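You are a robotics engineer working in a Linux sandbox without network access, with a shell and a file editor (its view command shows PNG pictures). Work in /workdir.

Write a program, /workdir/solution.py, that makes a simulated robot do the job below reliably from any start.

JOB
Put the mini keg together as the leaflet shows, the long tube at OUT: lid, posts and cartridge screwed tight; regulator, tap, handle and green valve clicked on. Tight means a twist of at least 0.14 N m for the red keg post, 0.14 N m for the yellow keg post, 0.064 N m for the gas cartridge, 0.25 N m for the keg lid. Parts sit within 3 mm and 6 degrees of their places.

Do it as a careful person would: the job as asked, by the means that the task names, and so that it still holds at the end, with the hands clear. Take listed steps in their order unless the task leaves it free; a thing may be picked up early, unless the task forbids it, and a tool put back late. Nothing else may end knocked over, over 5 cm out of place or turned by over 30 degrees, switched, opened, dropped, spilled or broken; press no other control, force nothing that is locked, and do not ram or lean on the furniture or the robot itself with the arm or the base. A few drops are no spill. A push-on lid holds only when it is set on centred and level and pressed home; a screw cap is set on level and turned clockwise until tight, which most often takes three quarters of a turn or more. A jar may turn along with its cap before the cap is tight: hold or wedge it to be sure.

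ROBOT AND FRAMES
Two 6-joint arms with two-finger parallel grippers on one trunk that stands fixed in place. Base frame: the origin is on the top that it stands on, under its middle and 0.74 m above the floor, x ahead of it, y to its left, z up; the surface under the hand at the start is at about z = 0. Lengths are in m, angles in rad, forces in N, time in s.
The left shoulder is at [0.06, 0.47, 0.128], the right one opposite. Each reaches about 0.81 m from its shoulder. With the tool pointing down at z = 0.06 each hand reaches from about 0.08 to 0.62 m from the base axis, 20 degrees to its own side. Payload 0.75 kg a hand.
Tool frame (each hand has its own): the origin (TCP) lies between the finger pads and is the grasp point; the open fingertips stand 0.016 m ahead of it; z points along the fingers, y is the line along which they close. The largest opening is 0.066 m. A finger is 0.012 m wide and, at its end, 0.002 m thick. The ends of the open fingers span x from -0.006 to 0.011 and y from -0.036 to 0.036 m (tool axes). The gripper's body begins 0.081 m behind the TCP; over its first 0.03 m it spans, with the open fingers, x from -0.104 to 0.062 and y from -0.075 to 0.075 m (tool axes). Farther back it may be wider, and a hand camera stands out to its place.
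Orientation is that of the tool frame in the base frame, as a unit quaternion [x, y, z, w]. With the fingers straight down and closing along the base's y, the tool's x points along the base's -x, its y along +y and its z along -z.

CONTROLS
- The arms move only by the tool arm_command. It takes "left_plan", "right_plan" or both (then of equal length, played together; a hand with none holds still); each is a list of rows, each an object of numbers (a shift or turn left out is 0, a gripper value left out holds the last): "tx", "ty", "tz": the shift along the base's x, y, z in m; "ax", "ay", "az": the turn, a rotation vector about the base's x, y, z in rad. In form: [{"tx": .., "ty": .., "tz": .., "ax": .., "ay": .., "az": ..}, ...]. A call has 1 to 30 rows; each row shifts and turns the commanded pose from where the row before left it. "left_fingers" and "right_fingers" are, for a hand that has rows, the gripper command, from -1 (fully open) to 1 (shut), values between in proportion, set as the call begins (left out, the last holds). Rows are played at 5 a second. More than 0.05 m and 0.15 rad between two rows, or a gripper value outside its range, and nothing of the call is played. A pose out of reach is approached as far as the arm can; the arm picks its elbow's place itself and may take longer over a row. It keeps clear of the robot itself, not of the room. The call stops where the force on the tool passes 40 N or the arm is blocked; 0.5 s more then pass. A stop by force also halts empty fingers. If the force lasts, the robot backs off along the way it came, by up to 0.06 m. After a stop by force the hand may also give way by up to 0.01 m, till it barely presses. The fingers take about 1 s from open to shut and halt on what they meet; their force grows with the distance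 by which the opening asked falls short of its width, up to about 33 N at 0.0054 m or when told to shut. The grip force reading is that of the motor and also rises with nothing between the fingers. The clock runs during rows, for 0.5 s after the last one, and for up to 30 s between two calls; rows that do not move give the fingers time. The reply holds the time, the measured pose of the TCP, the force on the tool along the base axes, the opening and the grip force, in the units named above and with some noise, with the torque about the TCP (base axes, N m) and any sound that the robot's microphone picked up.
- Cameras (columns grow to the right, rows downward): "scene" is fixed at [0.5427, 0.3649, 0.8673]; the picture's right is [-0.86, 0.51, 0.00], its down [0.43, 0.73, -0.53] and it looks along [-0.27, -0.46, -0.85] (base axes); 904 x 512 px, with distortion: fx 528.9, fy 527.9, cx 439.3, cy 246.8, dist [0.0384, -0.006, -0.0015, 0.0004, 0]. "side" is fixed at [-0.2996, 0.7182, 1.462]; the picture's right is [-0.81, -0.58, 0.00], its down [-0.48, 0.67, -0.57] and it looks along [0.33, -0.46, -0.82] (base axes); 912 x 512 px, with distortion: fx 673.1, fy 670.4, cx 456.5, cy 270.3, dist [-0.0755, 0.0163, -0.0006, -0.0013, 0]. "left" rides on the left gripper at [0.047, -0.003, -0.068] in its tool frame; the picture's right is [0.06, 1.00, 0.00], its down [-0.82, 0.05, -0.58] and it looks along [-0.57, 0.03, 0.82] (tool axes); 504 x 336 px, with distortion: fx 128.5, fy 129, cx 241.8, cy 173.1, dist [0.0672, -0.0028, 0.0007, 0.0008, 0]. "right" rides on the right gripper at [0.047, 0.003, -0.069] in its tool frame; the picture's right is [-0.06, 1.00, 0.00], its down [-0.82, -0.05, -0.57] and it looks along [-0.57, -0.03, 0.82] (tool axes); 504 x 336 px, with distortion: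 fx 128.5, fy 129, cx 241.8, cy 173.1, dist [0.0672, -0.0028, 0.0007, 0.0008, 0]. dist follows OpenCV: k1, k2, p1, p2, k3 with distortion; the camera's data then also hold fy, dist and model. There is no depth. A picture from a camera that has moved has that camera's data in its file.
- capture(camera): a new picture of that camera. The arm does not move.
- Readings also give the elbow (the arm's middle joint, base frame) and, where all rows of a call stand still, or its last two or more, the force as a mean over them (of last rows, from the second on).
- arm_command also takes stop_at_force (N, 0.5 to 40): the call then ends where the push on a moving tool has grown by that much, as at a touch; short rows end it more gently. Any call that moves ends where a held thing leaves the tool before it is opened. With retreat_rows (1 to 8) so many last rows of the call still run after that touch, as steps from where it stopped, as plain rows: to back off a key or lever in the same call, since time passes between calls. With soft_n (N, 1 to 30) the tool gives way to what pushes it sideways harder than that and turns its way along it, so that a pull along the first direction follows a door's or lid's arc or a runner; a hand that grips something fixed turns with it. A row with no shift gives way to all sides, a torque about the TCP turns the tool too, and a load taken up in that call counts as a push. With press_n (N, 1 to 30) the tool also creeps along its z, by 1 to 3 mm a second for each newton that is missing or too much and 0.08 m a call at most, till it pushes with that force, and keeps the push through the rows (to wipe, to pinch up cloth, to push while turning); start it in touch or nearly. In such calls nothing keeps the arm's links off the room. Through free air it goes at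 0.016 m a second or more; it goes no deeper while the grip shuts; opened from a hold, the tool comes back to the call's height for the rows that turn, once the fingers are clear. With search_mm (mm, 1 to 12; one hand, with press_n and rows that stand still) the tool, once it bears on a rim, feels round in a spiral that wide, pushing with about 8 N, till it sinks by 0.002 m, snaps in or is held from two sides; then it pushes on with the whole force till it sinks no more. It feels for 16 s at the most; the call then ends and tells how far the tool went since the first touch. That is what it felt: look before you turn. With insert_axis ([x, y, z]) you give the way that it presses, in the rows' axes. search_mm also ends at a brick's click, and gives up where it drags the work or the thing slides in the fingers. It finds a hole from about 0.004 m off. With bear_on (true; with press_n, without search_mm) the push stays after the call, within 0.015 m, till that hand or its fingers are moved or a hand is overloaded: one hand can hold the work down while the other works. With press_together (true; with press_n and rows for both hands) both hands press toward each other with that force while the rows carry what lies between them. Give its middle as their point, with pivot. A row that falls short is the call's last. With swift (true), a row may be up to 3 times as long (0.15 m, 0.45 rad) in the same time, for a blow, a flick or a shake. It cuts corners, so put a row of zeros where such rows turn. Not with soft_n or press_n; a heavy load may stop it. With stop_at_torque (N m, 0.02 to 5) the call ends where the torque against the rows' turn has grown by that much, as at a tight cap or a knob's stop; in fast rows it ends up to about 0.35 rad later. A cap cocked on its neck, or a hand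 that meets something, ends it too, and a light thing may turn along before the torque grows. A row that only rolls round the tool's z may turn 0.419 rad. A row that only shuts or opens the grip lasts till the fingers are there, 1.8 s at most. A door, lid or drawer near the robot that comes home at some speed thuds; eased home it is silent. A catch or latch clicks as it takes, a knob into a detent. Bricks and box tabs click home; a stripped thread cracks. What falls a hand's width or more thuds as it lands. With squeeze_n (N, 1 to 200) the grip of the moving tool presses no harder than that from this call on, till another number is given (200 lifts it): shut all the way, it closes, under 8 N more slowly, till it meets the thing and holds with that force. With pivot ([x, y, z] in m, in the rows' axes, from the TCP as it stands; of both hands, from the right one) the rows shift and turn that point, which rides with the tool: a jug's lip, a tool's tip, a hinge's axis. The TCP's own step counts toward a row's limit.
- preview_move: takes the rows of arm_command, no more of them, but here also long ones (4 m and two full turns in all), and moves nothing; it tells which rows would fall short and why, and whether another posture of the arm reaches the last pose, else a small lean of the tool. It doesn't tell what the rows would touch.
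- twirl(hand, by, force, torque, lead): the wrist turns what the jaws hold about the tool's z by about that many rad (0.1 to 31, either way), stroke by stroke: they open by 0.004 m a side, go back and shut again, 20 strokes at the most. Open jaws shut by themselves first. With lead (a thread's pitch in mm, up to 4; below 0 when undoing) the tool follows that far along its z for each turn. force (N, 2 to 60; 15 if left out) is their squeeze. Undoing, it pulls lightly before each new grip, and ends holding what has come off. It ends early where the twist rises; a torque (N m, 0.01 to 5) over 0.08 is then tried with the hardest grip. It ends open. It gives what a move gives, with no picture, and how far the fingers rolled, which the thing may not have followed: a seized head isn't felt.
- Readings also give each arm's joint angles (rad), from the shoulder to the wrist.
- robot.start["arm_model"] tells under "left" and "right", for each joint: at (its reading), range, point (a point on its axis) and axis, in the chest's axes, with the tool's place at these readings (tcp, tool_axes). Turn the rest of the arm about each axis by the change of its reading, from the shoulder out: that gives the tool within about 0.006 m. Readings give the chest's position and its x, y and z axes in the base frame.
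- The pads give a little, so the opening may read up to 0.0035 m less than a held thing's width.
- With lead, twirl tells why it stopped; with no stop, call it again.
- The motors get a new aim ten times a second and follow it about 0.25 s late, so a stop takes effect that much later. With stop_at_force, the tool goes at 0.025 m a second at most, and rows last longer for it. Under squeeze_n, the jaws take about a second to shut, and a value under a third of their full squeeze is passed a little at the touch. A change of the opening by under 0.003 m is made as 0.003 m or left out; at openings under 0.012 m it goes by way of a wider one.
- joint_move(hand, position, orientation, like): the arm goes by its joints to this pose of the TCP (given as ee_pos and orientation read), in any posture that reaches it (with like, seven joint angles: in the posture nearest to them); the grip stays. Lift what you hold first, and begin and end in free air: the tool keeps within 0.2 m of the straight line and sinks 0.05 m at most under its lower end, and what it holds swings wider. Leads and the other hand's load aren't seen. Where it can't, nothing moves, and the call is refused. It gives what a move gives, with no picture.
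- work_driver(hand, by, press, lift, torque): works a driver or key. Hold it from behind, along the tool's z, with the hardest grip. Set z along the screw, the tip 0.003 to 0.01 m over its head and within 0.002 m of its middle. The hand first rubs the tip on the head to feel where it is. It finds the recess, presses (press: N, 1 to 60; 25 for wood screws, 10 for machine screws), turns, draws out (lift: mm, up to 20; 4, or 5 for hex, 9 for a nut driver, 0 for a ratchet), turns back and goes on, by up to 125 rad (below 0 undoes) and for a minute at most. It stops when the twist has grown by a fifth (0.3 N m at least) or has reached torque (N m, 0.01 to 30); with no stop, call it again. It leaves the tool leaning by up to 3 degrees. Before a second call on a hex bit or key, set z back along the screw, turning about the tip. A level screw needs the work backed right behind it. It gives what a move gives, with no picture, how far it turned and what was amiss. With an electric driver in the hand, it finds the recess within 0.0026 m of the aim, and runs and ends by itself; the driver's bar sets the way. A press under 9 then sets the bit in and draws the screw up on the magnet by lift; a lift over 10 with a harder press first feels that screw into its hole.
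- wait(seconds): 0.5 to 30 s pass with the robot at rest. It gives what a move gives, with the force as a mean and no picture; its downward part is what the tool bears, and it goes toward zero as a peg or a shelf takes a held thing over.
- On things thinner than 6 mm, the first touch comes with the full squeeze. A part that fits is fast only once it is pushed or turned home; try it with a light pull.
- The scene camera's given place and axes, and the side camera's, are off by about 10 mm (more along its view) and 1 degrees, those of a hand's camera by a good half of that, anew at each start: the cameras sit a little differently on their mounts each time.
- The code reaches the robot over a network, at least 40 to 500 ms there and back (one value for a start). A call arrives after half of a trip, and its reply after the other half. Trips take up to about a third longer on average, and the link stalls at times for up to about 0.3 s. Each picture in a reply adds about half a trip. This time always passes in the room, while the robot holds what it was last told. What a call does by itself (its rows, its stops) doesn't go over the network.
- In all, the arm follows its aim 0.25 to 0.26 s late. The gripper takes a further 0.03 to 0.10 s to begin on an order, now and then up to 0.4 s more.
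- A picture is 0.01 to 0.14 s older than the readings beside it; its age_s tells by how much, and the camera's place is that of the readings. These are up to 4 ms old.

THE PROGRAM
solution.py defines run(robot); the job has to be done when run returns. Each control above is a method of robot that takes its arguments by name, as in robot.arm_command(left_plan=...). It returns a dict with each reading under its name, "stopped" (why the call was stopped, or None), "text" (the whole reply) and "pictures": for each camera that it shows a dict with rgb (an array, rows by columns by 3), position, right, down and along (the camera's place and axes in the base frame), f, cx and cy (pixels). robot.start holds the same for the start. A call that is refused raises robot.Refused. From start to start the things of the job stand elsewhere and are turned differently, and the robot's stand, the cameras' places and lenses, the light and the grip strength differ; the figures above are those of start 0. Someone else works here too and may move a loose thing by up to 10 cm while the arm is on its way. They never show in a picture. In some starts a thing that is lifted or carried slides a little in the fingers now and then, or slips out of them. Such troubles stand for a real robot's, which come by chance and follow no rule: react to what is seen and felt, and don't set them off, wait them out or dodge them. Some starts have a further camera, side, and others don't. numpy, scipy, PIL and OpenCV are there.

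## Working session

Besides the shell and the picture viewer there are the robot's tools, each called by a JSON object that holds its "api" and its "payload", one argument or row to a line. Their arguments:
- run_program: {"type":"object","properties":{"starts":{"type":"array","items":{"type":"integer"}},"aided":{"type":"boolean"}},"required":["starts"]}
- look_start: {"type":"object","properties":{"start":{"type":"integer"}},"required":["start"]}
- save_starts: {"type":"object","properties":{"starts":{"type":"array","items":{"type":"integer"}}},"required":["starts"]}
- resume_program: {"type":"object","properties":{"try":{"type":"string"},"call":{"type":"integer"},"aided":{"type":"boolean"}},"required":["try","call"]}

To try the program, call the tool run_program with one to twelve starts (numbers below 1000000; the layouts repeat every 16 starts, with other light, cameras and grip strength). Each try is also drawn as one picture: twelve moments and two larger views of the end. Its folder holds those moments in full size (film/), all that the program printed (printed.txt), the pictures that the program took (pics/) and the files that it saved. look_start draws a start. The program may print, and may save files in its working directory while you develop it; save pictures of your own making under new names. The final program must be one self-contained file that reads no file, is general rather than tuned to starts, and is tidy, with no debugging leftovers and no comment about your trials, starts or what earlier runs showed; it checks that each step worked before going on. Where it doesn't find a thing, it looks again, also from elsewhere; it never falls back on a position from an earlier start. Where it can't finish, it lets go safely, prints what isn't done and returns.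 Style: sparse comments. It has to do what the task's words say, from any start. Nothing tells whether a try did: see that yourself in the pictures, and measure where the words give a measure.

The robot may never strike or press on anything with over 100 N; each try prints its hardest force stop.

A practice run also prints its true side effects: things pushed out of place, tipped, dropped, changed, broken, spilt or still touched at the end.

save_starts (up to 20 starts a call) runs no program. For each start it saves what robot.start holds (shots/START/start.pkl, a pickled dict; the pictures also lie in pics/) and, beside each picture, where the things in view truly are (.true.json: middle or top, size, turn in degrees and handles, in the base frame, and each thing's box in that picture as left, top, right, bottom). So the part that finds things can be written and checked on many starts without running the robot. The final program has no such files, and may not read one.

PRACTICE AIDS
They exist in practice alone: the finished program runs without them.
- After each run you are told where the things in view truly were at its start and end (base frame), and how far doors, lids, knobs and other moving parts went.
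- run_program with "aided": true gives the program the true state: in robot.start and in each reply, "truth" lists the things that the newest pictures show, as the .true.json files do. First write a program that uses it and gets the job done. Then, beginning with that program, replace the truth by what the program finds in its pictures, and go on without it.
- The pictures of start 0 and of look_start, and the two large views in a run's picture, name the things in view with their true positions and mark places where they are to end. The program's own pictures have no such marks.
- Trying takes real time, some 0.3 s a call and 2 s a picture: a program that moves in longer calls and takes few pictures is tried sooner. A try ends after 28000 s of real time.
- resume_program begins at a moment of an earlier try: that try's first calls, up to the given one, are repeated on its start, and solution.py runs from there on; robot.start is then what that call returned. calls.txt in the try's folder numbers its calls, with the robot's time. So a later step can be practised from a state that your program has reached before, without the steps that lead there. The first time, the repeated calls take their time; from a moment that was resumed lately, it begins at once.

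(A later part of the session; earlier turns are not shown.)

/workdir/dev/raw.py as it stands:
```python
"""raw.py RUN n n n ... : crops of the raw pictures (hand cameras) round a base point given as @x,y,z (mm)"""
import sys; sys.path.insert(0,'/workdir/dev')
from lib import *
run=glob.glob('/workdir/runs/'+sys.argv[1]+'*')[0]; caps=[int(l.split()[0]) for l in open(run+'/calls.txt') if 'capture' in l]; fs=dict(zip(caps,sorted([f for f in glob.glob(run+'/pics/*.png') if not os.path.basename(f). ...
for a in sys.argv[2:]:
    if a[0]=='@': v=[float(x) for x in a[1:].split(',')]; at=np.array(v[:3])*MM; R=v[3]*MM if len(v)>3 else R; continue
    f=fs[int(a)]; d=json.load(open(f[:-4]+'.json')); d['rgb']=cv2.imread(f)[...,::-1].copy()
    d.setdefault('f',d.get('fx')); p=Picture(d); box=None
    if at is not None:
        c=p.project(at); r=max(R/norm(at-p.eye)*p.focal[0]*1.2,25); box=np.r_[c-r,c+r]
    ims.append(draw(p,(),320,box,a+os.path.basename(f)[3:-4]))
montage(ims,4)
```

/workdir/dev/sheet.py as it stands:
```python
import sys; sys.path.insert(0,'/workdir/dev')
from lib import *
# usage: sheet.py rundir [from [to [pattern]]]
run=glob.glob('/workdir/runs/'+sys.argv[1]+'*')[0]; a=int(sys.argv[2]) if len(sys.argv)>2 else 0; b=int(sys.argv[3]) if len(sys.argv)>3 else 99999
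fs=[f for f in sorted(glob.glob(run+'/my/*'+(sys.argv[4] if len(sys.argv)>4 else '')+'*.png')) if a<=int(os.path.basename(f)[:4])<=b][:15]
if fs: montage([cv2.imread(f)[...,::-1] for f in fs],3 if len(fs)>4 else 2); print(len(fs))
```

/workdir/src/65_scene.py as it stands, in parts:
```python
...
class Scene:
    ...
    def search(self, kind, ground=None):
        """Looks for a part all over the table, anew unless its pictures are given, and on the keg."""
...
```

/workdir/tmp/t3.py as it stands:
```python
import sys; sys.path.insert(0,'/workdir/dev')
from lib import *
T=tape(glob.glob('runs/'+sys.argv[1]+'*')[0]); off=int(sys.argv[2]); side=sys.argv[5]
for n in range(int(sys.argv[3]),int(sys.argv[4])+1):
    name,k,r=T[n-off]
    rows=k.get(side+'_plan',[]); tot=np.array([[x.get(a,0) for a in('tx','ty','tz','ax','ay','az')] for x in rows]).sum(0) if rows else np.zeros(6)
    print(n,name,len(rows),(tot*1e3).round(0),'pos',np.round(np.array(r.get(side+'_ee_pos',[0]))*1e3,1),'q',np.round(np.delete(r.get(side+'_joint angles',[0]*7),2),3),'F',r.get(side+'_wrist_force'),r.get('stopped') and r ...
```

```bash
cd /workdir && for r in 057_start74 058_start76; do grep -v " keg 0\.\| load " runs/$r/log.txt | cut -c1-170 | head -40; done; grep -v " keg 0\.\| load \|stroke\| fit \|touch\|watch" runs/059_start79/log.txt | cut -c1-150 | head -130
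```

```text
 878 ==== regulator right cost 2.88 lean -45.00 depth 11.00 at [-0.0 -4.8 27.0] yaw 0.00
 881 fit 0.44 0.62 [-1.8 0.8 -0.2 -0.4 0.6 7.3]
 883 fit 0.30 0.53 [2.1 -0.8 1.1 0.3 -1.3 -13.1]
 885 fit 0.21 0.55 [0.9 -0.3 0.2 0.3 -1.0 -20.4]
 889 shut 33.90 34.50 32.60
 893 watch 4.34 [53.3 146.3 90.3] 65.50
 911 try [0.0 0.0] from [0.3 0.7 21.9] to [2.0 1.6 15.2] mouth 17.50 [-4.3 -3.5 8.7] False
 925 try [0.0 0.0] from [0.6 0.6 22.4] to [0.9 0.9 15.4] mouth 17.50 [-4.1 -1.6 7.3] False
 946 try [0.0 0.0] from [-0.5 -0.4 21.2] to [0.5 -0.2 13.6] mouth 17.50 [-3.8 -5.0 6.3] False
 956 try [-0.5 0.0] from [-0.6 -0.1 19.7] to [0.4 0.1 14.4] mouth 17.50 [-6.8 -6.6 6.4] False
 969 try [-0.5 0.0] from [-1.6 -0.5 18.7] to [-0.3 -0.8 5.8] mouth 17.50 [-0.6 -2.3 -0.4] True
 970 press 10 [3.5 4.5 11.3]
 971 press 15 [3.7 3.5 18.4]
 972 HEARD snap
 972 press 20 [3.1 3.6 22.0]
 973 press 25 [0.9 4.6 29.6]
 977 SAVED 10 t 1788.00
 456 SEARCH short tube
 498 look short tube [538.9 167.4 17.3] 0.49 0.31 [646.8 158.0 5.1] 0.09 err [403, 221, -112] tilt 86
 499 , Ground(pictures, low, high, keg=self.keg), known, POSSIBLE)
  File "/workdir/src/55_parts.py", line 196, in find_parts
    guesses = sum((guesses_for(kind, ground, known, 3 + kinds.count(kind)) for kind in dict.fromkeys(kinds)), [])
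  File "/workdir/src/55_parts.py", line 196, in <genexpr>
    guesses = sum((guesses_for(kind, ground, known, 3 + kinds.count(kind)) for kind in dict.fromkeys(kinds)), [])
                   ~~~~~~~~~~~^^^^^^^^^^^^^^^^^^^^^^^^^^^^^^^^^^^^^^^^^^^^
  File "/workdir/src/55_parts.py", line 181, in guesses_for
    score = disc_mean(chart, inner, outer) - disc_mean(chart, r.max() + 1, r.max() + 4)
            ~~~~~~~~~^^^^^^^^^^^^^^^^^^^^^
  File "/workdir/src/50_find.py", line 20, in disc_mean
    return cv2.filter2D(image.astype(np.float32), -1, kernel / kernel.sum())
                        ^^^^^^^^^^^^
AttributeError: 'float' object has no attribute 'astype'

 465 SEARCH short tube
 509 look short tube [250.5 -73.5 124.0] 0.51 0.49 [286.2 -48.3 118.6] 0.09 err [0, 1, 2] tilt 86
 515 look short tube [286.2 -48.3 118.6] 0.55 0.60 [286.3 -49.0 120.1] 0.09 err [0, 0, 3] tilt 86
 515 ==== short tube left cost 7.06 lean -67.50 depth 13.50 at [0.0 -0.0 25.0] yaw 315.00
 526 shut 6.90 7.60 33.10
 549 try [0.0 0.0] from [-0.4 -0.5 37.4] to [-0.0 -0.4 21.0] mouth 34.00 [-0.7 2.0 1.1] True
 551 IN seen [0.1 -0.1 20.9]
 556 flange 0.84 0.22 [2.7 1.2 0.0]
 556 TRUTH short tube [-58.1 -0.0 108.0] yaw 134.00 tilt 0 keg [249.0 -74.0 63.0] -93.00 0 
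 556 SAVED 4 t 1129.80
 556 ==== long tube left cost 2.71 lean -37.50 depth 8.00 at [0.0 -0.0 84.0] yaw 285.00
 568 shut 6.50 7.60 33.00
 578 upright 2.84
 596 try [0.0 0.0] from [0.5 0.0 109.9] to [0.3 -0.4 104.4] mouth 104.00 [-3.2 8.3 3.4] False
 600 upright 2.34
 621 try [-0.2 0.2] from [-0.4 0.5 110.2] to [0.9 -0.1 103.7] mouth 104.00 [0.9 0.3 5.1] False
 642 try [-0.5 0.2] from [-0.8 0.3 108.9] to [-0.3 -3.1 105.1] mouth 104.00 [1.1 -1.5 5.4] False
 667 try [-0.5 0.2] from [0.3 -0.2 109.8] to [0.9 -1.6 104.8] mouth 104.00 [-0.1 1.6 6.3] False
 689 try [-0.5 0.2] from [-1.3 -0.7 108.2] to [1.1 -3.1 104.6] mouth 104.00 [0.9 0.3 8.7] False
 714 try [-0.5 0.2] from [-0.1 -1.5 109.7] to [0.5 -3.3 105.9] mouth 104.00 [-1.1 2.9 7.9] False
 722 upright 3.59
 735 try [-0.5 0.2] from [-1.0 -0.0 109.7] to [0.1 -0.2 104.1] mouth 104.00 [-0.6 2.6 3.1] False
 740 upright 4.89
 757 try [-0.5 0.5] from [-0.3 0.8 110.1] to [-0.1 0.5 87.5] mouth 104.00 [1.3 -3.3 2.5] True
 759 IN seen [-0.1 -1.4 86.7]
 760 sink 18.61 [0.1 0.9 -16.7] [4.2 -8.1 1.9]
 761 sink 37.22 [0.4 0.6 -45.7] [2.1 -2.4 1.7]
 762 sink 55.83 [0.2 1.1 -53.6] [3.8 -8.4 1.2]
 767 flange 0.90 0.42 [-0.3 -2.1 0.0]
 767 TRUTH long tube [58.1 0.0 73.0] yaw 83.00 tilt 0 keg [249.0 -74.0 63.0] -93.00 0 
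 767 SAVED 5 t 1359.10
 767 ==== poppet left cost 0.40 lean 22.50 depth 11.00 at [-0.0 0.0 17.0] yaw 300.00
 780 shut 9.00 10.00 32.60
 806 try [0.0 0.0] from [-0.1 -0.1 11.0] to [0.4 -0.8 7.2] mouth 7.00 [-3.7 7.9 5.4] False
 823 try [0.0 0.2] from [-0.8 0.4 11.9] to [0.4 -1.6 8.6] mouth 7.00 [-2.1 4.4 5.2] False
 845 try [0.0 0.2] from [0.0 0.5 11.0] to [-0.2 0.0 1.2] mouth 7.00 [-2.6 6.2 7.8] True
 847 IN seen [-0.0 0.3 1.2]
 852 sits poppet 0.32 0.14 2 [-0.5 0.0 0.3 -0.1 -9.2 0.1]
 852 TRUTH poppet [-57.1 0.0 132.0] yaw -49.00 tilt 0 keg [249.0 -74.0 63.0] -93.00 0 
 852 SAVED 6 t 1457.30
 852 SEARCH poppet
 897 look poppet [250.0 -74.3 124.0] 0.43 0.39 [205.9 -105.3 119.2] 0.00 err [1, 1, 2] tilt 90
 903 look poppet [205.9 -105.3 119.2] 0.42 0.42 [205.2 -105.1 120.0] 0.00 err [0, 1, 3] tilt 90
 903 ==== poppet right cost 4.04 lean 82.50 depth 13.50 at [0.0 0.0 17.0] yaw 225.00
 910 TROUBLE stopped in row 2 (right hand): the force on the tool passed its limit at 54 N (the readings are from after the stop); the commanded pose 
 923 look poppet [205.2 -104.5 117.1] 0.50 0.49 [205.6 -104.6 119.3] 0.00 err [1, 1, 2] tilt 90
 923 ==== poppet right cost 6.11 lean -75.00 depth 13.50 at [0.0 -0.0 17.0] yaw 240.00
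 933 shut 9.00 10.00 33.20
 960 try [0.0 0.0] from [-0.9 0.6 11.6] to [0.9 -0.1 -0.3] mouth 7.00 [-3.1 -3.1 4.8] True
 962 IN seen [-0.4 1.1 -0.3]
 967 sits poppet 0.27 0.25 2 [0.0 0.4 0.3 1.8 -10.0 -0.2]
 967 TRUTH poppet [57.0 1.0 132.0] yaw 42.00 tilt 0 keg [249.0 -74.0 63.0] -93.00 0 
 967 SAVED 7 t 1643.60
 967 ==== red post left cost 5.28 lean 90.00 depth 13.50 at [0.0 0.0 25.0] yaw 330.00
 979 shut 15.80 17.40 33.20
1004 try [0.0 0.0] from [-2.6 -1.0 13.7] to [16.9 13.2 -5.7] mouth 11.30 [0.5 0.6 6.7] True
1005 SLID
1005 IN seen [16.7 14.0 1.0]
1008 SLID
1008 upright 14.04
1014 try [0.0 0.0] from [-0.1 0.2 14.7] to [0.6 0.5 8.8] mouth 11.30 [-1.9 4.7 15.2] False
1018 SLID
1018 upright 3.32
1031 try [-0.2 -0.2] from [0.4 -0.1 15.5] to [2.2 -1.1 9.7] mouth 11.30 [-4.6 5.8 10.6] False
1034 SLID
1041 try [-0.2 -0.2] from [-0.4 -0.0 14.8] to [3.1 0.9 6.1] mouth 11.30 [-1.9 6.8 9.5] True
1042 TROUBLE the keg is not where it was
1049 SLID
1051 SLID
1061 SLID
1061 upright 3.65
1075 try [0.0 0.0] from [0.2 -0.0 14.5] to [-0.6 -0.3 3.5] mouth 11.30 [-3.3 3.3 6.8] True
1076 SLID
1076 IN seen [5.6 5.4 -0.1]
1083 SLID
1083 upright 4.33
1095 try [0.2 0.2] from [-0.5 -0.4 14.1] to [-1.3 0.0 4.1] mouth 11.30 [-3.2 3.6 7.1] True
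1096 SLID
1096 IN seen [2.5 3.5 2.1]
1100 sits red post -0.16 0.30 1 [-0.1 0.1 0.6 -6.7 16.8 0.2]
1100 TRUTH red post [-258.6 43.5 11.0] yaw -97.00 tilt 102 keg [249.0 -74.0 63.0] -93.00 0 
1100 TROUBLE the red post is not in its seat
1111 sits red post -0.10 0.23 3 [-0.6 -0.2 0.2 6.3 3.2 0.1]
1111 TRUTH red post [-258.6 43.5 11.0] yaw -97.00 tilt 102 keg [249.0 -74.0 63.0] -93.00 0 
1117 look red post [255.8 -12.6 131.5] NOTHING
1117 SEARCH red post
1160 look red post [307.1 180.1 13.4] 0.57 0.57 [308.8 181.4 13.2] -0.22 err [3, -1, 2] tilt 102
1160 ==== red post left cost 2.71 lean 75.00 depth 11.00 at [0.0 0.0 25.0] yaw 315.00
1171 shut 15.80 17.40 32.60
1184 SLID
1194 try [0.0 0.0] from [-0.1 -0.7 15.2] to [0.8 -1.0 14.1] mouth 11.30 [-1.4 4.3 8.0] False
1197 SLID
1208 try [-0.2 0.2] from [0.2 1.0 13.5] to [-0.4 -0.4 5.1] mouth 11.30 [-3.0 4.2 6.6] True
1209 SLID
1209 IN seen [-1.4 -0.3 6.8]
1213 sits red post 0.48 0.08 1 [-0.2 0.2 0.6 3.9 -18.1 -0.1]
1213 TRUTH red post [-58.1 1.0 134.0] yaw 19.00 tilt 0 keg [249.0 -74.0 63.0] -93.00 0 
1223 shut 15.80 17.40 32.80
1243 shut 16.80 17.40 32.90
1262 shut 16.80 17.40 32.90
1281 shut 15.80 17.40 32.70
1295 TRUTH red post [-58.1 -0.0 129.0] yaw 23.00 tilt 0 keg [249.0 -74.0 63.0] -93.00 0 
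1295 SAVED 8 t 2161.70
1295 ==== yellow post right cost 1.38 lean 52.50 depth 11.00 at [0.0 0.0 9.0] yaw 255.00
1306 shut 24.80 25.80 32.80
1333 try [0.0 0.0] from [-0.5 -0.1 13.2] to [-0.7 0.2 6.5] mouth 11.30 [-3.1 -4.1 9.4] True
1335 IN seen [0.7 0.0 5.8]
1340 sits yellow post 0.51 0.20 2 [0.2 0.1 0.5 -8.5 -9.9 -0.2]
1340 TRUTH yellow post [58.1 0.0 134.0] yaw -15.00 tilt 0 keg [249.0 -74.0 63.0] -93.00 0 
1352 shut 16.80 17.40 33.10
1372 shut 15.80 17.40 32.90
1392 shut 16.80 17.40 33.20
1412 shut 16.80 17.40 33.40
1428 TRUTH yellow post [58.1 -1.0 129.0] yaw -18.00 tilt 0 keg [249.0 -75.0 63.0] -93.00 0 
1428 SAVED 9 t 2389.00
1428 SEARCH regulator
1470 look regulator [250.1 -73.8 124.0] 0.37 0.36 [192.8 -64.1 137.6] 1.00 err [4, 0, 2] tilt 0
1476 look regulator [192.8 -64.1 137.6] 0.47 0.58 [192.5 -64.2 137.5] 1.00 err [3, 0, 1] tilt 0
1476 ==== regulator right cost 0.06 lean 15.00 depth 8.00 at [0.0 -4.8 27.0] yaw 0.00
1488 shut 35.90 34.50 32.40
1490 SLID
1494 SLID
1497 SLID
1505 try [0.0 0.0] from [-0.1 0.1 21.1] to [-0.2 0.5 4.7] mouth 17.50 [0.7 -1.2 0.6] True
1506 press 10 [1.4 6.2 14.8]
1507 press 15 [2.0 4.8 18.1]
1508 HEARD snap
1508 press 20 [2.8 6.8 21.9]
1509 press 25 [1.8 3.7 25.4]
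1513 SAVED 10 t 2580.00
```

```bash
cd /workdir && cat > tmp/l2.py <<'EOF'
import glob,re,collections,sys
R=collections.defaultdict(list)
for f in sorted(glob.glob('runs/0[456]*/log.txt')):
    if f[5:8]<sys.argv[1]: continue
    cur=None
    for l in open(f):
        m=re.search(r'==== (.*) (left|right) cost (\S+) lean (\S+)',l)
        if m: cur=[m[1],float(m[4]),0,0,f[5:8]+':'+f.split('start')[1][:2],float(m[3])]; R[m[1]].append(cur)
        elif cur and ' try ' in l: cur[2]+=1
        elif cur and 'TROUBLE' in l: cur[3]+=1
        elif cur and 'relay' in l: R[cur[0]].remove(cur); cur=None
for k,v in R.items():
    print(k,' '.join(f'{c[1]:.0f}:{c[2]}'+'!'*c[3] for c in sorted(v,key=lambda c:c[1]) if c[2]))
EOF
python tmp/l2.py 041; python tmp/t3.py 059 465 984 1005 left | cut -c1-200;  grep "touch" runs/059_start79/log.txt | cut -c1-200 | head -14
```

```text
gasket 0:1 0:1 0:1 0:1 0:1 0:1 0:1 0:1 0:1 0:1 0:1 0:1 0:1 0:1 0:1 0:1 0:1 0:1
lid 8:1 8:2 8:1 8:3 8:1 8:12 8:1 8:1 8:1 8:1 8:1 8:1 8:1 8:1 8:1 8:1 8:1 15:4! 15:1 15:1 15:1 15:1
green valve -60:1 -60:1 -52:1 -52:1 52:1! 52:1 52:1 52:1 52:1 52:1 52:1 52:1 52:1 52:1 52:1 52:1 52:1 52:1 52:1 60:1 68:1 68:1
short tube -68:1 15:1 15:1 15:1 22:1 22:1 22:1 22:1 22:1 30:1 30:1 30:1 30:1 30:4 38:17! 38:1 38:1! 52:9 52:10 52:1 52:1 52:1 75:7!!!
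long tube -52:2 -52:2 -52:2 -52:1 -52:1 -52:1 -52:1 -52:1 -52:4 -52:1 -52:4 -45:2 -45:1 -45:3 -45:3 -38:3 -38:8 30:4 30:6 52:3 52:2 52:3
poppet -75:1 -30:6 8:8 8:4! 8:1 8:1 8:1 8:1 8:2 8:2 8:10 15:1 15:1 15:1 15:1 15:1 15:1 15:1 22:5 22:2! 22:1 22:1 22:1 22:2 22:2 22:2 22:3 30:1 30:6!! 30:1 30:1 30:1 38:1 38:1 45:1 45:1 45:2 45:1 52:3 52:1 52:2! 60:1 82:2 82:1
red post -75:1 -68:1 30:2 52:7 52:4!!!!!!! 52:1 52:2 52:1 52:1 60:1 60:1 60:1 60:5! 60:1 60:16! 68:4 68:1 75:2 90:2! 90:6!!
yellow post -60:2 -38:1 8:3 15:1 52:1 52:1 52:1 52:1 52:1 60:1 68:1 68:1 75:2 75:1 75:1 75:1 90:1
regulator -45:1 -45:2 -45:1 -45:1 -45:1 -45:1 -45:5 8:1 15:1 22:2 22:1 22:1 22:1 22:1 30:1 52:1
tap -45:3 8:1 52:32!! 60:2 60:1 60:1 60:1 60:2 60:32!! 60:1 60:4 60:5 75:1 75:5 75:1 82:1
cartridge 22:1 22:1 30:1 30:1 45:1 60:3 60:1 60:1 60:4 60:1 68:2 82:1 90:20! 90:1
handle -90:1 45:1 45:1 45:2 45:1 45:1 45:1 45:2 52:1 60:3 68:2 82:1 82:2 90:1 90:3!
984 capture 0 [0. 0. 0. 0. 0. 0.] pos [0.] q [0 0 0 0 0 0] F None None
985 arm_command 6 [  5.   2.  -8.  -0.  -8. -39.] pos [269.3  -2.3 179.9] q [ 0.759  0.681  1.389  1.518  1.665 -2.061] F [-2.2, 3.3, 0.6] None
986 capture 0 [0. 0. 0. 0. 0. 0.] pos [0.] q [0 0 0 0 0 0] F None None
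987 arm_command 3 [ 0. -0. -2.  3.  4.  0.] pos [269.5  -2.1 178.1] q [ 0.759  0.682  1.389  1.515  1.665 -2.061] F [-4.4, 3.0, 1.2] None
988 arm_command 2 [ 1.  0. -0.  1. -1.  4.] pos [271.6  -2.3 177.7] q [ 0.756  0.688  1.382  1.513  1.665 -2.059] F [-4.5, 4.1, 0.4] None
989 arm_command 2 [-1.  0. -0.  0.  1. -3.] pos [271.7  -2.2 177.6] q [ 0.756  0.688  1.382  1.513  1.665 -2.061] F [-0.4, 0.6, 0.3] None
990 arm_command 2 [-1.  0.  0.  1.  2. -3.] pos [271.6  -2.1 177.5] q [ 0.756  0.688  1.382  1.513  1.667 -2.059] F [-0.4, 0.0, 1.2] None
991 arm_command 7 [  0.  -0. -22.   5.  -3.   4.] pos [270.7  -3.  169.5] q [ 0.759  0.709  1.384  1.522  1.672 -2.087] F [-1.5, 0.8, 9.6] None
992 capture 0 [0. 0. 0. 0. 0. 0.] pos [0.] q [0 0 0 0 0 0] F None None
993 arm_command 3 [  1.  -1. -15.  21.  22.   0.] pos [271.2  -3.2 156.3] q [ 0.757  0.735  1.388  1.525  1.674 -2.096] F [-2.7, 4.5, 12.1] None
994 arm_command 3 [ 0. -0. -1.  2.  2. -0.] pos [271.3  -3.4 156.3] q [ 0.757  0.737  1.388  1.527  1.674 -2.094] F [-3.2, 5.1, 14.9] None
995 arm_command 3 [ 0. -0. -1.  2.  2.  0.] pos [270.6  -4.7 155.2] q [ 0.761  0.74   1.388  1.531  1.672 -2.096] F [-1.3, 0.9, 11.8] None
996 arm_command 2 [ 4.  5. -0.  3. -2. -2.] pos [270.3  -4.4 155. ] q [ 0.761  0.742  1.388  1.532  1.676 -2.098] F [-4.1, -0.7, 13.3] None
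997 arm_command 2 [ 4.  5.  0.  3. -3. -1.] pos [270.   -2.6 154.9] q [ 0.759  0.742  1.386  1.527  1.682 -2.101] F [-4.2, -2.9, 11.4] None
998 arm_command 2 [ 4.  3.  0.  3. -1.  5.] pos [270.4  -2.1 154.5] q [ 0.757  0.742  1.386  1.524  1.684 -2.105] F [-3.8, -5.3, 12.8] None
999 arm_command 2 [4. 3. 0. 4. 2. 6.] pos [271.1  -1.1 154.4] q [ 0.756  0.742  1.382  1.517  1.686 -2.105] F [-2.3, -7.9, 10.7] None
1000 arm_command 2 [3. 2. 0. 4. 5. 6.] pos [271.6  -0.6 154.2] q [ 0.754  0.742  1.382  1.517  1.686 -2.101] F [-2.6, -8.5, 10.5] None
1001 arm_command 3 [ 0. -0. -8. 11. 12. -0.] pos [273.9   1.1 152.7] q [ 0.749  0.745  1.384  1.517  1.689 -2.094] F [-3.2, -6.0, 15.1] None
1002 arm_command 3 [ 0. -0. -1.  2.  2. -0.] pos [275.6   2.7 151.1] q [ 0.744  0.752  1.382  1.52   1.698 -2.091] F [-6.1, -1.8, 16.6] None
1003 arm_command 3 [ 0. -0. -3.  5.  5. -0.] pos [277.9   3.7 149.9] q [ 0.738  0.756  1.381  1.52   1.702 -2.082] F [-5.0, -1.0, 18.0] None
1004 arm_command 3 [ 0. -0. -2.  3.  3. -0.] pos [291.5  12.7 135. ] q [ 0.707  0.777  1.381  1.494  1.696 -2.082] F [0.5, 0.6, 6.7] None
1005 capture 0 [0. 0. 0. 0. 0. 0.] pos [0.] q [0 0 0 0 0 0] F None None
 547 touch 3.4/-3.7 2.5/-3.4 2.4/-2.3 2.3/-1.5 1.0/-1.8 -0.2/-2.0 False
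 596 touch 6.8/0.1 6.5/0.5 6.3/1.2 5.4/1.4 5.2/2.0 3.2/1.7 3.2/2.4 3.2/3.0 3.3/3.7 3.4/4.1 True
 621 touch 9.3/1.3 8.9/2.0 7.4/2.6 4.2/0.6 4.2/1.3 4.1/2.1 3.5/2.6 3.3/3.1 3.2/3.8 3.0/4.4 2.7/4.8 True
 642 touch 9.2/0.3 8.6/-0.2 8.5/0.5 8.2/1.2 7.8/1.9 5.1/1.0 4.9/1.6 4.1/2.2 4.1/2.8 4.1/3.6 4.1/4.3 True
 667 touch 8.8/1.4 7.1/1.1 6.7/1.6 6.0/2.0 3.7/1.1 3.7/1.8 3.7/2.6 3.7/3.3 3.8/3.5 3.8/4.0 3.8/4.6 True
 689 touch 5.4/0.3 3.7/-1.5 3.7/-1.2 3.7/-0.5 3.6/0.2 3.6/1.0 3.6/1.7 3.7/2.1 3.7/2.8 3.6/3.3 3.6/4.1 True
 714 touch 6.3/0.2 5.0/0.2 5.0/0.5 5.0/1.2 5.0/1.7 5.1/2.2 4.8/1.7 4.8/2.4 4.8/3.0 4.8/3.7 4.9/4.1 True
 735 touch 7.1/0.9 5.4/1.1 4.2/1.9 3.1/2.3 3.1/2.8 3.1/3.5 3.1/4.1 True
 756 touch 5.5/-1.0 5.2/-0.5 4.0/-0.8 3.2/-0.2 -0.6/-2.1 False
 806 touch 5.4/0.3 4.1/0.4 3.6/0.8 3.5/1.7 3.4/2.5 3.2/2.5 3.2/3.5 3.2/4.2 True
 823 touch 7.1/0.9 6.1/0.7 6.0/1.3 4.6/1.4 4.6/2.3 4.6/3.3 4.6/4.3 True
 842 touch 3.0/-1.4 1.1/-2.6 0.9/-1.9 0.8/-0.9 0.6/-0.0 -0.9/-0.5 False
 957 touch 5.7/1.3 5.3/3.2 3.6/1.3 3.1/3.0 1.1/0.4 1.1/1.7 1.1/4.0 -0.0/4.1 False
```

```bash
cd /workdir && python tmp/t3.py 059 465 622 667 left | cut -c1-160; awk '$1>=568 && $1<=760' runs/059_start79/log.txt | grep " keg 0\.\| load \|watch" | cut -c1-150 | head -24
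```

```text
622 arm_command 3 [ -2.   5.  35. -53. -22.  -0.] pos [ 248.1 -121.3  216.8] q [1.175 0.567 0.916 0.314 1.084 2.649] F [2.2, -6.0, -0.4] None
623 arm_command 3 [  1.  -3. -20.  30.  12.   0.] pos [ 248.3 -121.4  216.7] q [1.175 0.567 0.915 0.314 1.084 2.649] F [-1.1, 0.9, 1.4] None
624 arm_command 3 [ 0. -0. -2.  3.  1. -0.] pos [ 248.5 -121.8  212.5] q [1.175 0.578 0.908 0.314 1.091 2.653] F [-1.5, 5.2, -1.9] None
625 arm_command 3 [ -1.   3.  18. -26. -11.  -0.] pos [ 248.7 -122.6  213.7] q [1.175 0.576 0.908 0.312 1.086 2.655] F [2.3, -5.7, -0.9] None
626 arm_command 3 [-0.  0.  1. -1. -1. -0.] pos [ 248.8 -122.4  214.6] q [1.175 0.574 0.908 0.312 1.086 2.655] F [2.0, -6.6, 0.3] None
627 capture 0 [0. 0. 0. 0. 0. 0.] pos [0.] q [0 0 0 0 0 0] F None None
628 capture 0 [0. 0. 0. 0. 0. 0.] pos [0.] q [0 0 0 0 0 0] F None None
629 arm_command 3 [  1.  -3. -20.  30.  13.  -0.] pos [ 249.  -122.1  210.9] q [1.175 0.574 0.92  0.312 1.077 2.655] F [1.8, -2.2, 1.9] None
630 arm_command 2 [-0. -1.  1. -6.  1.  0.] pos [ 248.1 -122.   210.8] q [1.176 0.574 0.92  0.312 1.077 2.655] F [-1.9, 5.4, -1.6] None
631 arm_command 2 [ 0. -1.  1. -7. -1.  2.] pos [ 248.3 -123.4  211.5] q [1.176 0.574 0.92  0.314 1.07  2.655] F [-2.7, 5.5, -1.0] None
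632 arm_command 1 [-0.  0.  2. -2. -1.  0.] pos [ 248.2 -124.4  212.8] q [1.176 0.576 0.913 0.316 1.073 2.656] F [-3.4, 7.9, -3.2] None
633 arm_command 1 [ 0. -0. -1.  2.  1.  0.] pos [ 248.7 -124.8  212.2] q [1.176 0.579 0.909 0.316 1.073 2.656] F [-2.0, 5.7, -2.7] None
634 arm_command 1 [ 0. -0. -1.  2.  1. -0.] pos [ 248.6 -124.9  212.1] q [1.176 0.579 0.909 0.316 1.073 2.656] F [-0.7, 0.3, 1.1] None
635 arm_command 1 [ 0. -0. -1.  2.  1. -0.] pos [ 248.8 -125.2  211.8] q [1.176 0.579 0.911 0.316 1.07  2.656] F [0.4, -2.6, 1.3] None
636 arm_command 1 [ 0. -0. -1.  2.  1.  0.] pos [ 249.  -125.4  211.4] q [1.176 0.579 0.913 0.316 1.068 2.655] F [0.6, -2.1, 2.1] None
637 arm_command 1 [ 0. -0. -1.  2.  1. -0.] pos [ 248.6 -125.1  208.8] q [1.176 0.585 0.913 0.316 1.072 2.658] F [-2.2, 5.3, -2.0] None
638 arm_command 1 [ 0. -0. -1.  2.  1. -0.] pos [ 248.6 -125.1  208.6] q [1.176 0.585 0.913 0.316 1.072 2.658] F [-0.3, -0.7, 1.6] None
639 arm_command 1 [ 0. -0. -1.  2.  1. -0.] pos [ 248.9 -125.4  207.8] q [1.176 0.585 0.915 0.316 1.068 2.658] F [0.0, -2.3, 1.8] None
640 arm_command 1 [ 0. -0. -1.  2.  1.  0.] pos [ 249.1 -126.   207.7] q [1.176 0.585 0.916 0.318 1.063 2.656] F [0.8, -2.8, 4.9] None
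641 arm_command 1 [ 0. -0. -1.  2.  1. -0.] pos [ 249.1 -126.3  207.7] q [1.176 0.585 0.918 0.318 1.061 2.655] F [1.1, -1.9, 4.4] None
642 arm_command 1 [ 0. -0. -1.  2.  1.  0.] pos [ 249.1 -126.4  207.7] q [1.176 0.585 0.918 0.319 1.059 2.655] F [1.1, -1.5, 5.4] None
643 arm_command 3 [ -2.   5.  31. -46. -19.   0.] pos [ 248.5 -124.5  216.8] q [1.176 0.569 0.918 0.316 1.065 2.655] F [3.1, -4.4, 0.1] None
644 arm_command 3 [  1.  -3. -16.  23.  10.   0.] pos [ 248.4 -124.4  216.9] q [1.176 0.569 0.918 0.316 1.065 2.655] F [-0.8, 1.2, -0.5] None
645 arm_command 3 [ 0. -0. -1.  2.  1.  0.] pos [ 248.  -123.8  215.1] q [1.176 0.569 0.922 0.316 1.065 2.655] F [1.7, -4.4, 3.0] None
646 capture 0 [0. 0. 0. 0. 0. 0.] pos [0.] q [0 0 0 0 0 0] F None None
647 capture 0 [0. 0. 0. 0. 0. 0.] pos [0.] q [0 0 0 0 0 0] F None None
648 arm_command 3 [ 0. -0. -3.  5.  2.  0.] pos [ 248.  -123.8  214.7] q [1.176 0.569 0.923 0.316 1.065 2.655] F [0.3, 0.8, 0.8] None
649 arm_command 3 [ 0. -0. -3.  4.  2.  0.] pos [ 248.1 -124.   210.6] q [1.176 0.576 0.923 0.316 1.066 2.655] F [-2.9, 5.9, -1.6] None
650 arm_command 3 [ -1.   3.  21. -31. -13.   0.] pos [ 247.4 -123.8  215.7] q [1.176 0.567 0.923 0.319 1.065 2.655] F [3.9, -10.0, 1.5] None
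651 arm_command 3 [  1.  -3. -19.  28.  12.   0.] pos [ 247.8 -124.8  211.1] q [1.176 0.576 0.92  0.319 1.066 2.655] F [-2.7, 8.0, -1.8] None
652 arm_command 2 [ 1. -0.  1. -2. -2.  2.] pos [ 247.7 -124.7  211.1] q [1.176 0.578 0.918 0.319 1.068 2.655] F [-2.9, 7.2, -3.5] None
653 arm_command 2 [ 1. -0.  1. -3. -2.  2.] pos [ 247.7 -124.7  211.4] q [1.176 0.578 0.916 0.319 1.068 2.655] F [-2.3, 5.7, -1.9] None
654 arm_command 2 [ 1. -0.  1. -2. -2.  2.] pos [ 248.9 -124.8  212.3] q [1.176 0.578 0.913 0.314 1.068 2.662] F [-2.1, 3.4, -1.8] None
655 arm_command 2 [-0. -0. -1.  0.  1. -1.] pos [ 249.  -124.9  212.4] q [1.176 0.578 0.913 0.312 1.068 2.662] F [-2.1, 7.1, -1.8] None
656 arm_command 2 [-0. -0. -1.  1.  2. -1.] pos [ 249.2 -125.4  212.6] q [1.176 0.578 0.913 0.312 1.066 2.662] F [1.0, -0.9, 2.2] None
657 arm_command 1 [ 0. -0. -3.  5.  2.  0.] pos [ 249.6 -125.9  212.6] q [1.176 0.578 0.915 0.312 1.061 2.662] F [-1.0, 2.0, 0.3] None
658 arm_command 1 [ 0. -0. -1.  2.  1.  0.] pos [ 249.8 -125.9  210.9] q [1.176 0.581 0.915 0.312 1.061 2.662] F [-1.9, 1.8, 0.2] None
659 arm_command 1 [ 0. -0. -1.  2.  1. -0.] pos [ 249.8 -126.   210.5] q [1.176 0.581 0.915 0.312 1.061 2.662] F [-0.3, 2.6, 0.0] None
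660 arm_command 1 [ 0. -0. -1.  2.  1.  0.] pos [ 250.1 -126.7  209.7] q [1.176 0.581 0.916 0.312 1.054 2.658] F [0.8, -0.3, 2.7] None
661 arm_command 1 [ 0. -0. -1.  2.  1. -0.] pos [ 250.4 -127.   207.5] q [1.176 0.585 0.916 0.314 1.054 2.658] F [-2.6, 6.7, -1.2] None
662 arm_command 1 [ 0. -0. -1.  2.  1.  0.] pos [ 250.5 -127.   207.5] q [1.176 0.585 0.916 0.314 1.054 2.658] F [-0.1, -0.3, 3.3] None
663 arm_command 1 [ 0. -0. -1.  2.  1. -0.] pos [ 250.6 -127.3  207.5] q [1.176 0.585 0.918 0.316 1.052 2.658] F [0.9, -2.1, 3.7] None
664 arm_command 1 [ 0. -0. -1.  2.  1.  0.] pos [ 250.3 -127.2  207.5] q [1.176 0.585 0.918 0.319 1.054 2.653] F [-1.6, 5.7, 1.4] None
665 arm_command 1 [ 0. -0. -1.  2.  1. -0.] pos [ 249.9 -126.6  207.6] q [1.175 0.586 0.913 0.319 1.061 2.651] F [-3.1, 7.7, 1.6] None
666 arm_command 1 [ 0. -0. -1.  2.  1.  0.] pos [ 250.  -126.7  207.6] q [1.175 0.586 0.913 0.319 1.063 2.651] F [-1.1, 3.2, 4.8] None
667 arm_command 1 [ 0. -0. -1.  2.  1. -0.] pos [ 250.1 -126.8  207.6] q [1.175 0.588 0.913 0.321 1.061 2.651] F [-0.1, 1.6, 6.3] None
 570 load 1 0.60 [-0.3 -0.0 0.7 -0.7 7.9 -0.6] slid 0.66 [-0.7 -0.0 1.3 -2.1 8.4 -1.5] 6.50
 572 watch 6.42 [0.0 -112.5 65.2] 62.89
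 575 keg 0.51 306 [0.8 1.0 -0.4 7.8 -2.3 0.7]
 575 keg 0.57 103 [-1.9 -1.1 0.0 -1.6 -0.8 -4.1]
 575 load 2 0.64 [0.2 -0.0 0.8 -3.3 3.3 -1.8] slid 0.64 [0.6 -0.0 0.6 -3.3 16.1 -2.3] 6.50
 578 keg 0.52 294 [1.8 1.0 -0.3 8.1 -0.8 7.5]
 578 keg 0.56 109 [-1.3 -0.8 -0.9 -2.4 -0.4 1.3]
 578 load 2 0.61 [-0.8 -0.2 1.0 -1.0 -40.1 -2.1] slid 0.61 [-0.9 -0.1 1.1 -0.8 -42.8 -1.7] 6.50
 600 keg 0.52 295 [1.4 0.5 -0.2 7.2 -2.8 -7.0]
 600 keg 0.57 112 [-1.6 -0.5 -1.1 -3.9 -0.3 9.8]
 600 load 2 0.56 [0.3 -0.2 0.0 4.5 -5.6 3.5] slid 0.61 [-0.7 -0.2 0.8 1.6 -36.9 2.6] 6.50
 628 keg 0.52 293 [1.5 0.8 0.1 9.5 -2.5 -4.8]
 628 keg 0.57 112 [-1.5 -0.9 -0.3 -1.4 0.7 -0.5]
 628 load 2 0.56 [0.0 -0.2 0.2 2.5 -25.1 2.3] slid 0.54 [0.5 -0.2 -0.1 3.6 -11.0 5.0] 6.50
 647 keg 0.51 291 [1.3 0.9 0.0 10.9 -1.7 -0.0]
 647 keg 0.58 110 [-1.5 -1.4 -0.1 -3.9 -0.4 -0.3]
 647 load 2 0.54 [-0.3 -0.2 0.0 2.3 -41.0 2.9] slid 0.55 [-1.7 -0.1 1.5 0.3 -90.1 0.3] 6.50
 672 keg 0.51 299 [1.6 1.4 0.0 11.8 -3.2 0.5]
 672 keg 0.56 115 [-1.5 -1.6 0.3 -1.3 1.0 2.6]
 672 load 2 0.54 [-0.1 -0.2 -0.2 -0.3 -41.6 -0.7] slid 0.59 [1.6 -0.3 1.8 9.2 75.1 -0.0] 6.50
 697 keg 0.52 291 [1.4 1.2 0.0 10.3 -3.1 -4.3]
 697 keg 0.57 111 [-1.2 -1.5 0.1 -4.0 -0.4 5.9]
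 697 load 2 0.56 [0.7 -0.3 -0.9 7.2 -15.5 6.4] slid 0.52 [-2.3 -0.2 2.0 0.3 -117.6 2.9] 6.50
 722 keg 0.52 299 [1.2 1.5 0.1 13.2 -3.4 -4.1]
```

```bash
cd /workdir && python tmp/t3.py 059 465 903 913 right | cut -c1-180; awk '$1>=903 && $1<=912' runs/059_start79/log.txt | cut -c1-150; python dev/sheet.py 059 903 912
```

```text
903 capture 0 [0. 0. 0. 0. 0. 0.] pos [0.] q [0 0 0 0 0 0] F None None
904 arm_command 7 [ -40.   -7.   -5. -300. -263.  358.] pos [ 170.3 -125.2  182.5] q [ 1.339  0.051  1.67  -0.143  1.475 -1.126] F [-0.7, -3.5, -2.2] None
905 capture 0 [0. 0. 0. 0. 0. 0.] pos [0.] q [0 0 0 0 0 0] F None None
906 arm_command 5 [ 29.  30. -23.   3.  -1.  -9.] pos [196.2 -95.6 160.9] q [ 1.293  0.176  1.578 -0.145  1.436 -1.157] F [-2.6, -5.3, 2.0] None
907 capture 0 [0. 0. 0. 0. 0. 0.] pos [0.] q [0 0 0 0 0 0] F None None
908 arm_command 6 [  1.  -4. -23. -12.   3.   9.] pos [197.8 -94.8 158.8] q [ 1.292  0.161  1.606 -0.15   1.389 -1.159] F [-4.6, -6.9, 30.7] None
909 capture 0 [0. 0. 0. 0. 0. 0.] pos [0.] q [0 0 0 0 0 0] F None None
910 arm_command 2 [ -1.  -5. -17. -35.  13.   3.] pos [198.3 -95.2 154.7] q [ 1.29   0.164  1.614 -0.152  1.381 -1.161] F [-0.4, 0.7, -1.1] stopped in row 2 (right hand):
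911 arm_command 2 [ 0.  2.  9. 23. -7.  0.] pos [198.9 -93.6 158.6] q [ 1.292  0.161  1.606 -0.152  1.382 -1.161] F [0.5, 0.8, -2.7] None
912 arm_command 1 [-0.  0.  0.  0.  0.  0.] pos [198.5 -93.4 159.2] q [ 1.292  0.161  1.606 -0.152  1.382 -1.159] F [0.1, 1.5, -1.7] None
913 arm_command 7 [-4.  3. 38. 26. -6.  1.] pos [195.9 -89.1 198.1] q [ 1.3    0.134  1.508 -0.148  1.477 -1.162] F [0.7, 0.5, -2.5] None
 903 look poppet [205.9 -105.3 119.2] 0.42 0.42 [205.2 -105.1 120.0] 0.00 err [0, 1, 3] tilt 90
 903 ==== poppet right cost 4.04 lean 82.50 depth 13.50 at [0.0 0.0 17.0] yaw 225.00
 905 fit 0.47 0.51 [-0.1 0.2 -1.1 -0.0 -0.0 -6.1]
 907 fit 0.49 0.55 [0.2 0.3 -1.5 -0.0 -0.0 7.8]
 909 fit 0.48 0.51 [-0.1 0.0 -0.3 0.0 0.0 -0.7]
 910 TROUBLE stopped in row 2 (right hand): the force on the tool passed its limit at 54 N (the readings are from after the stop); the commanded pose 
4
```

```bash
cd /workdir && python dev/sheet.py 058 490 499; grep -c . runs/058_start76/calls.txt; python dev/raw.py 058 @620,160,5,150 $(grep capture runs/058_start76/calls.txt | tail -3 | awk '{print $1}')
```

```text
1
499Traceback (most recent call last):
  File "/workdir/dev/raw.py", line 7, in <module>
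    f=fs[int(a)]; d=json.load(open(f[:-4]+'.json')); d['rgb']=cv2.imread(f)[...,::-1].copy()
      ~~^^^^^^^^
KeyError: 494
```

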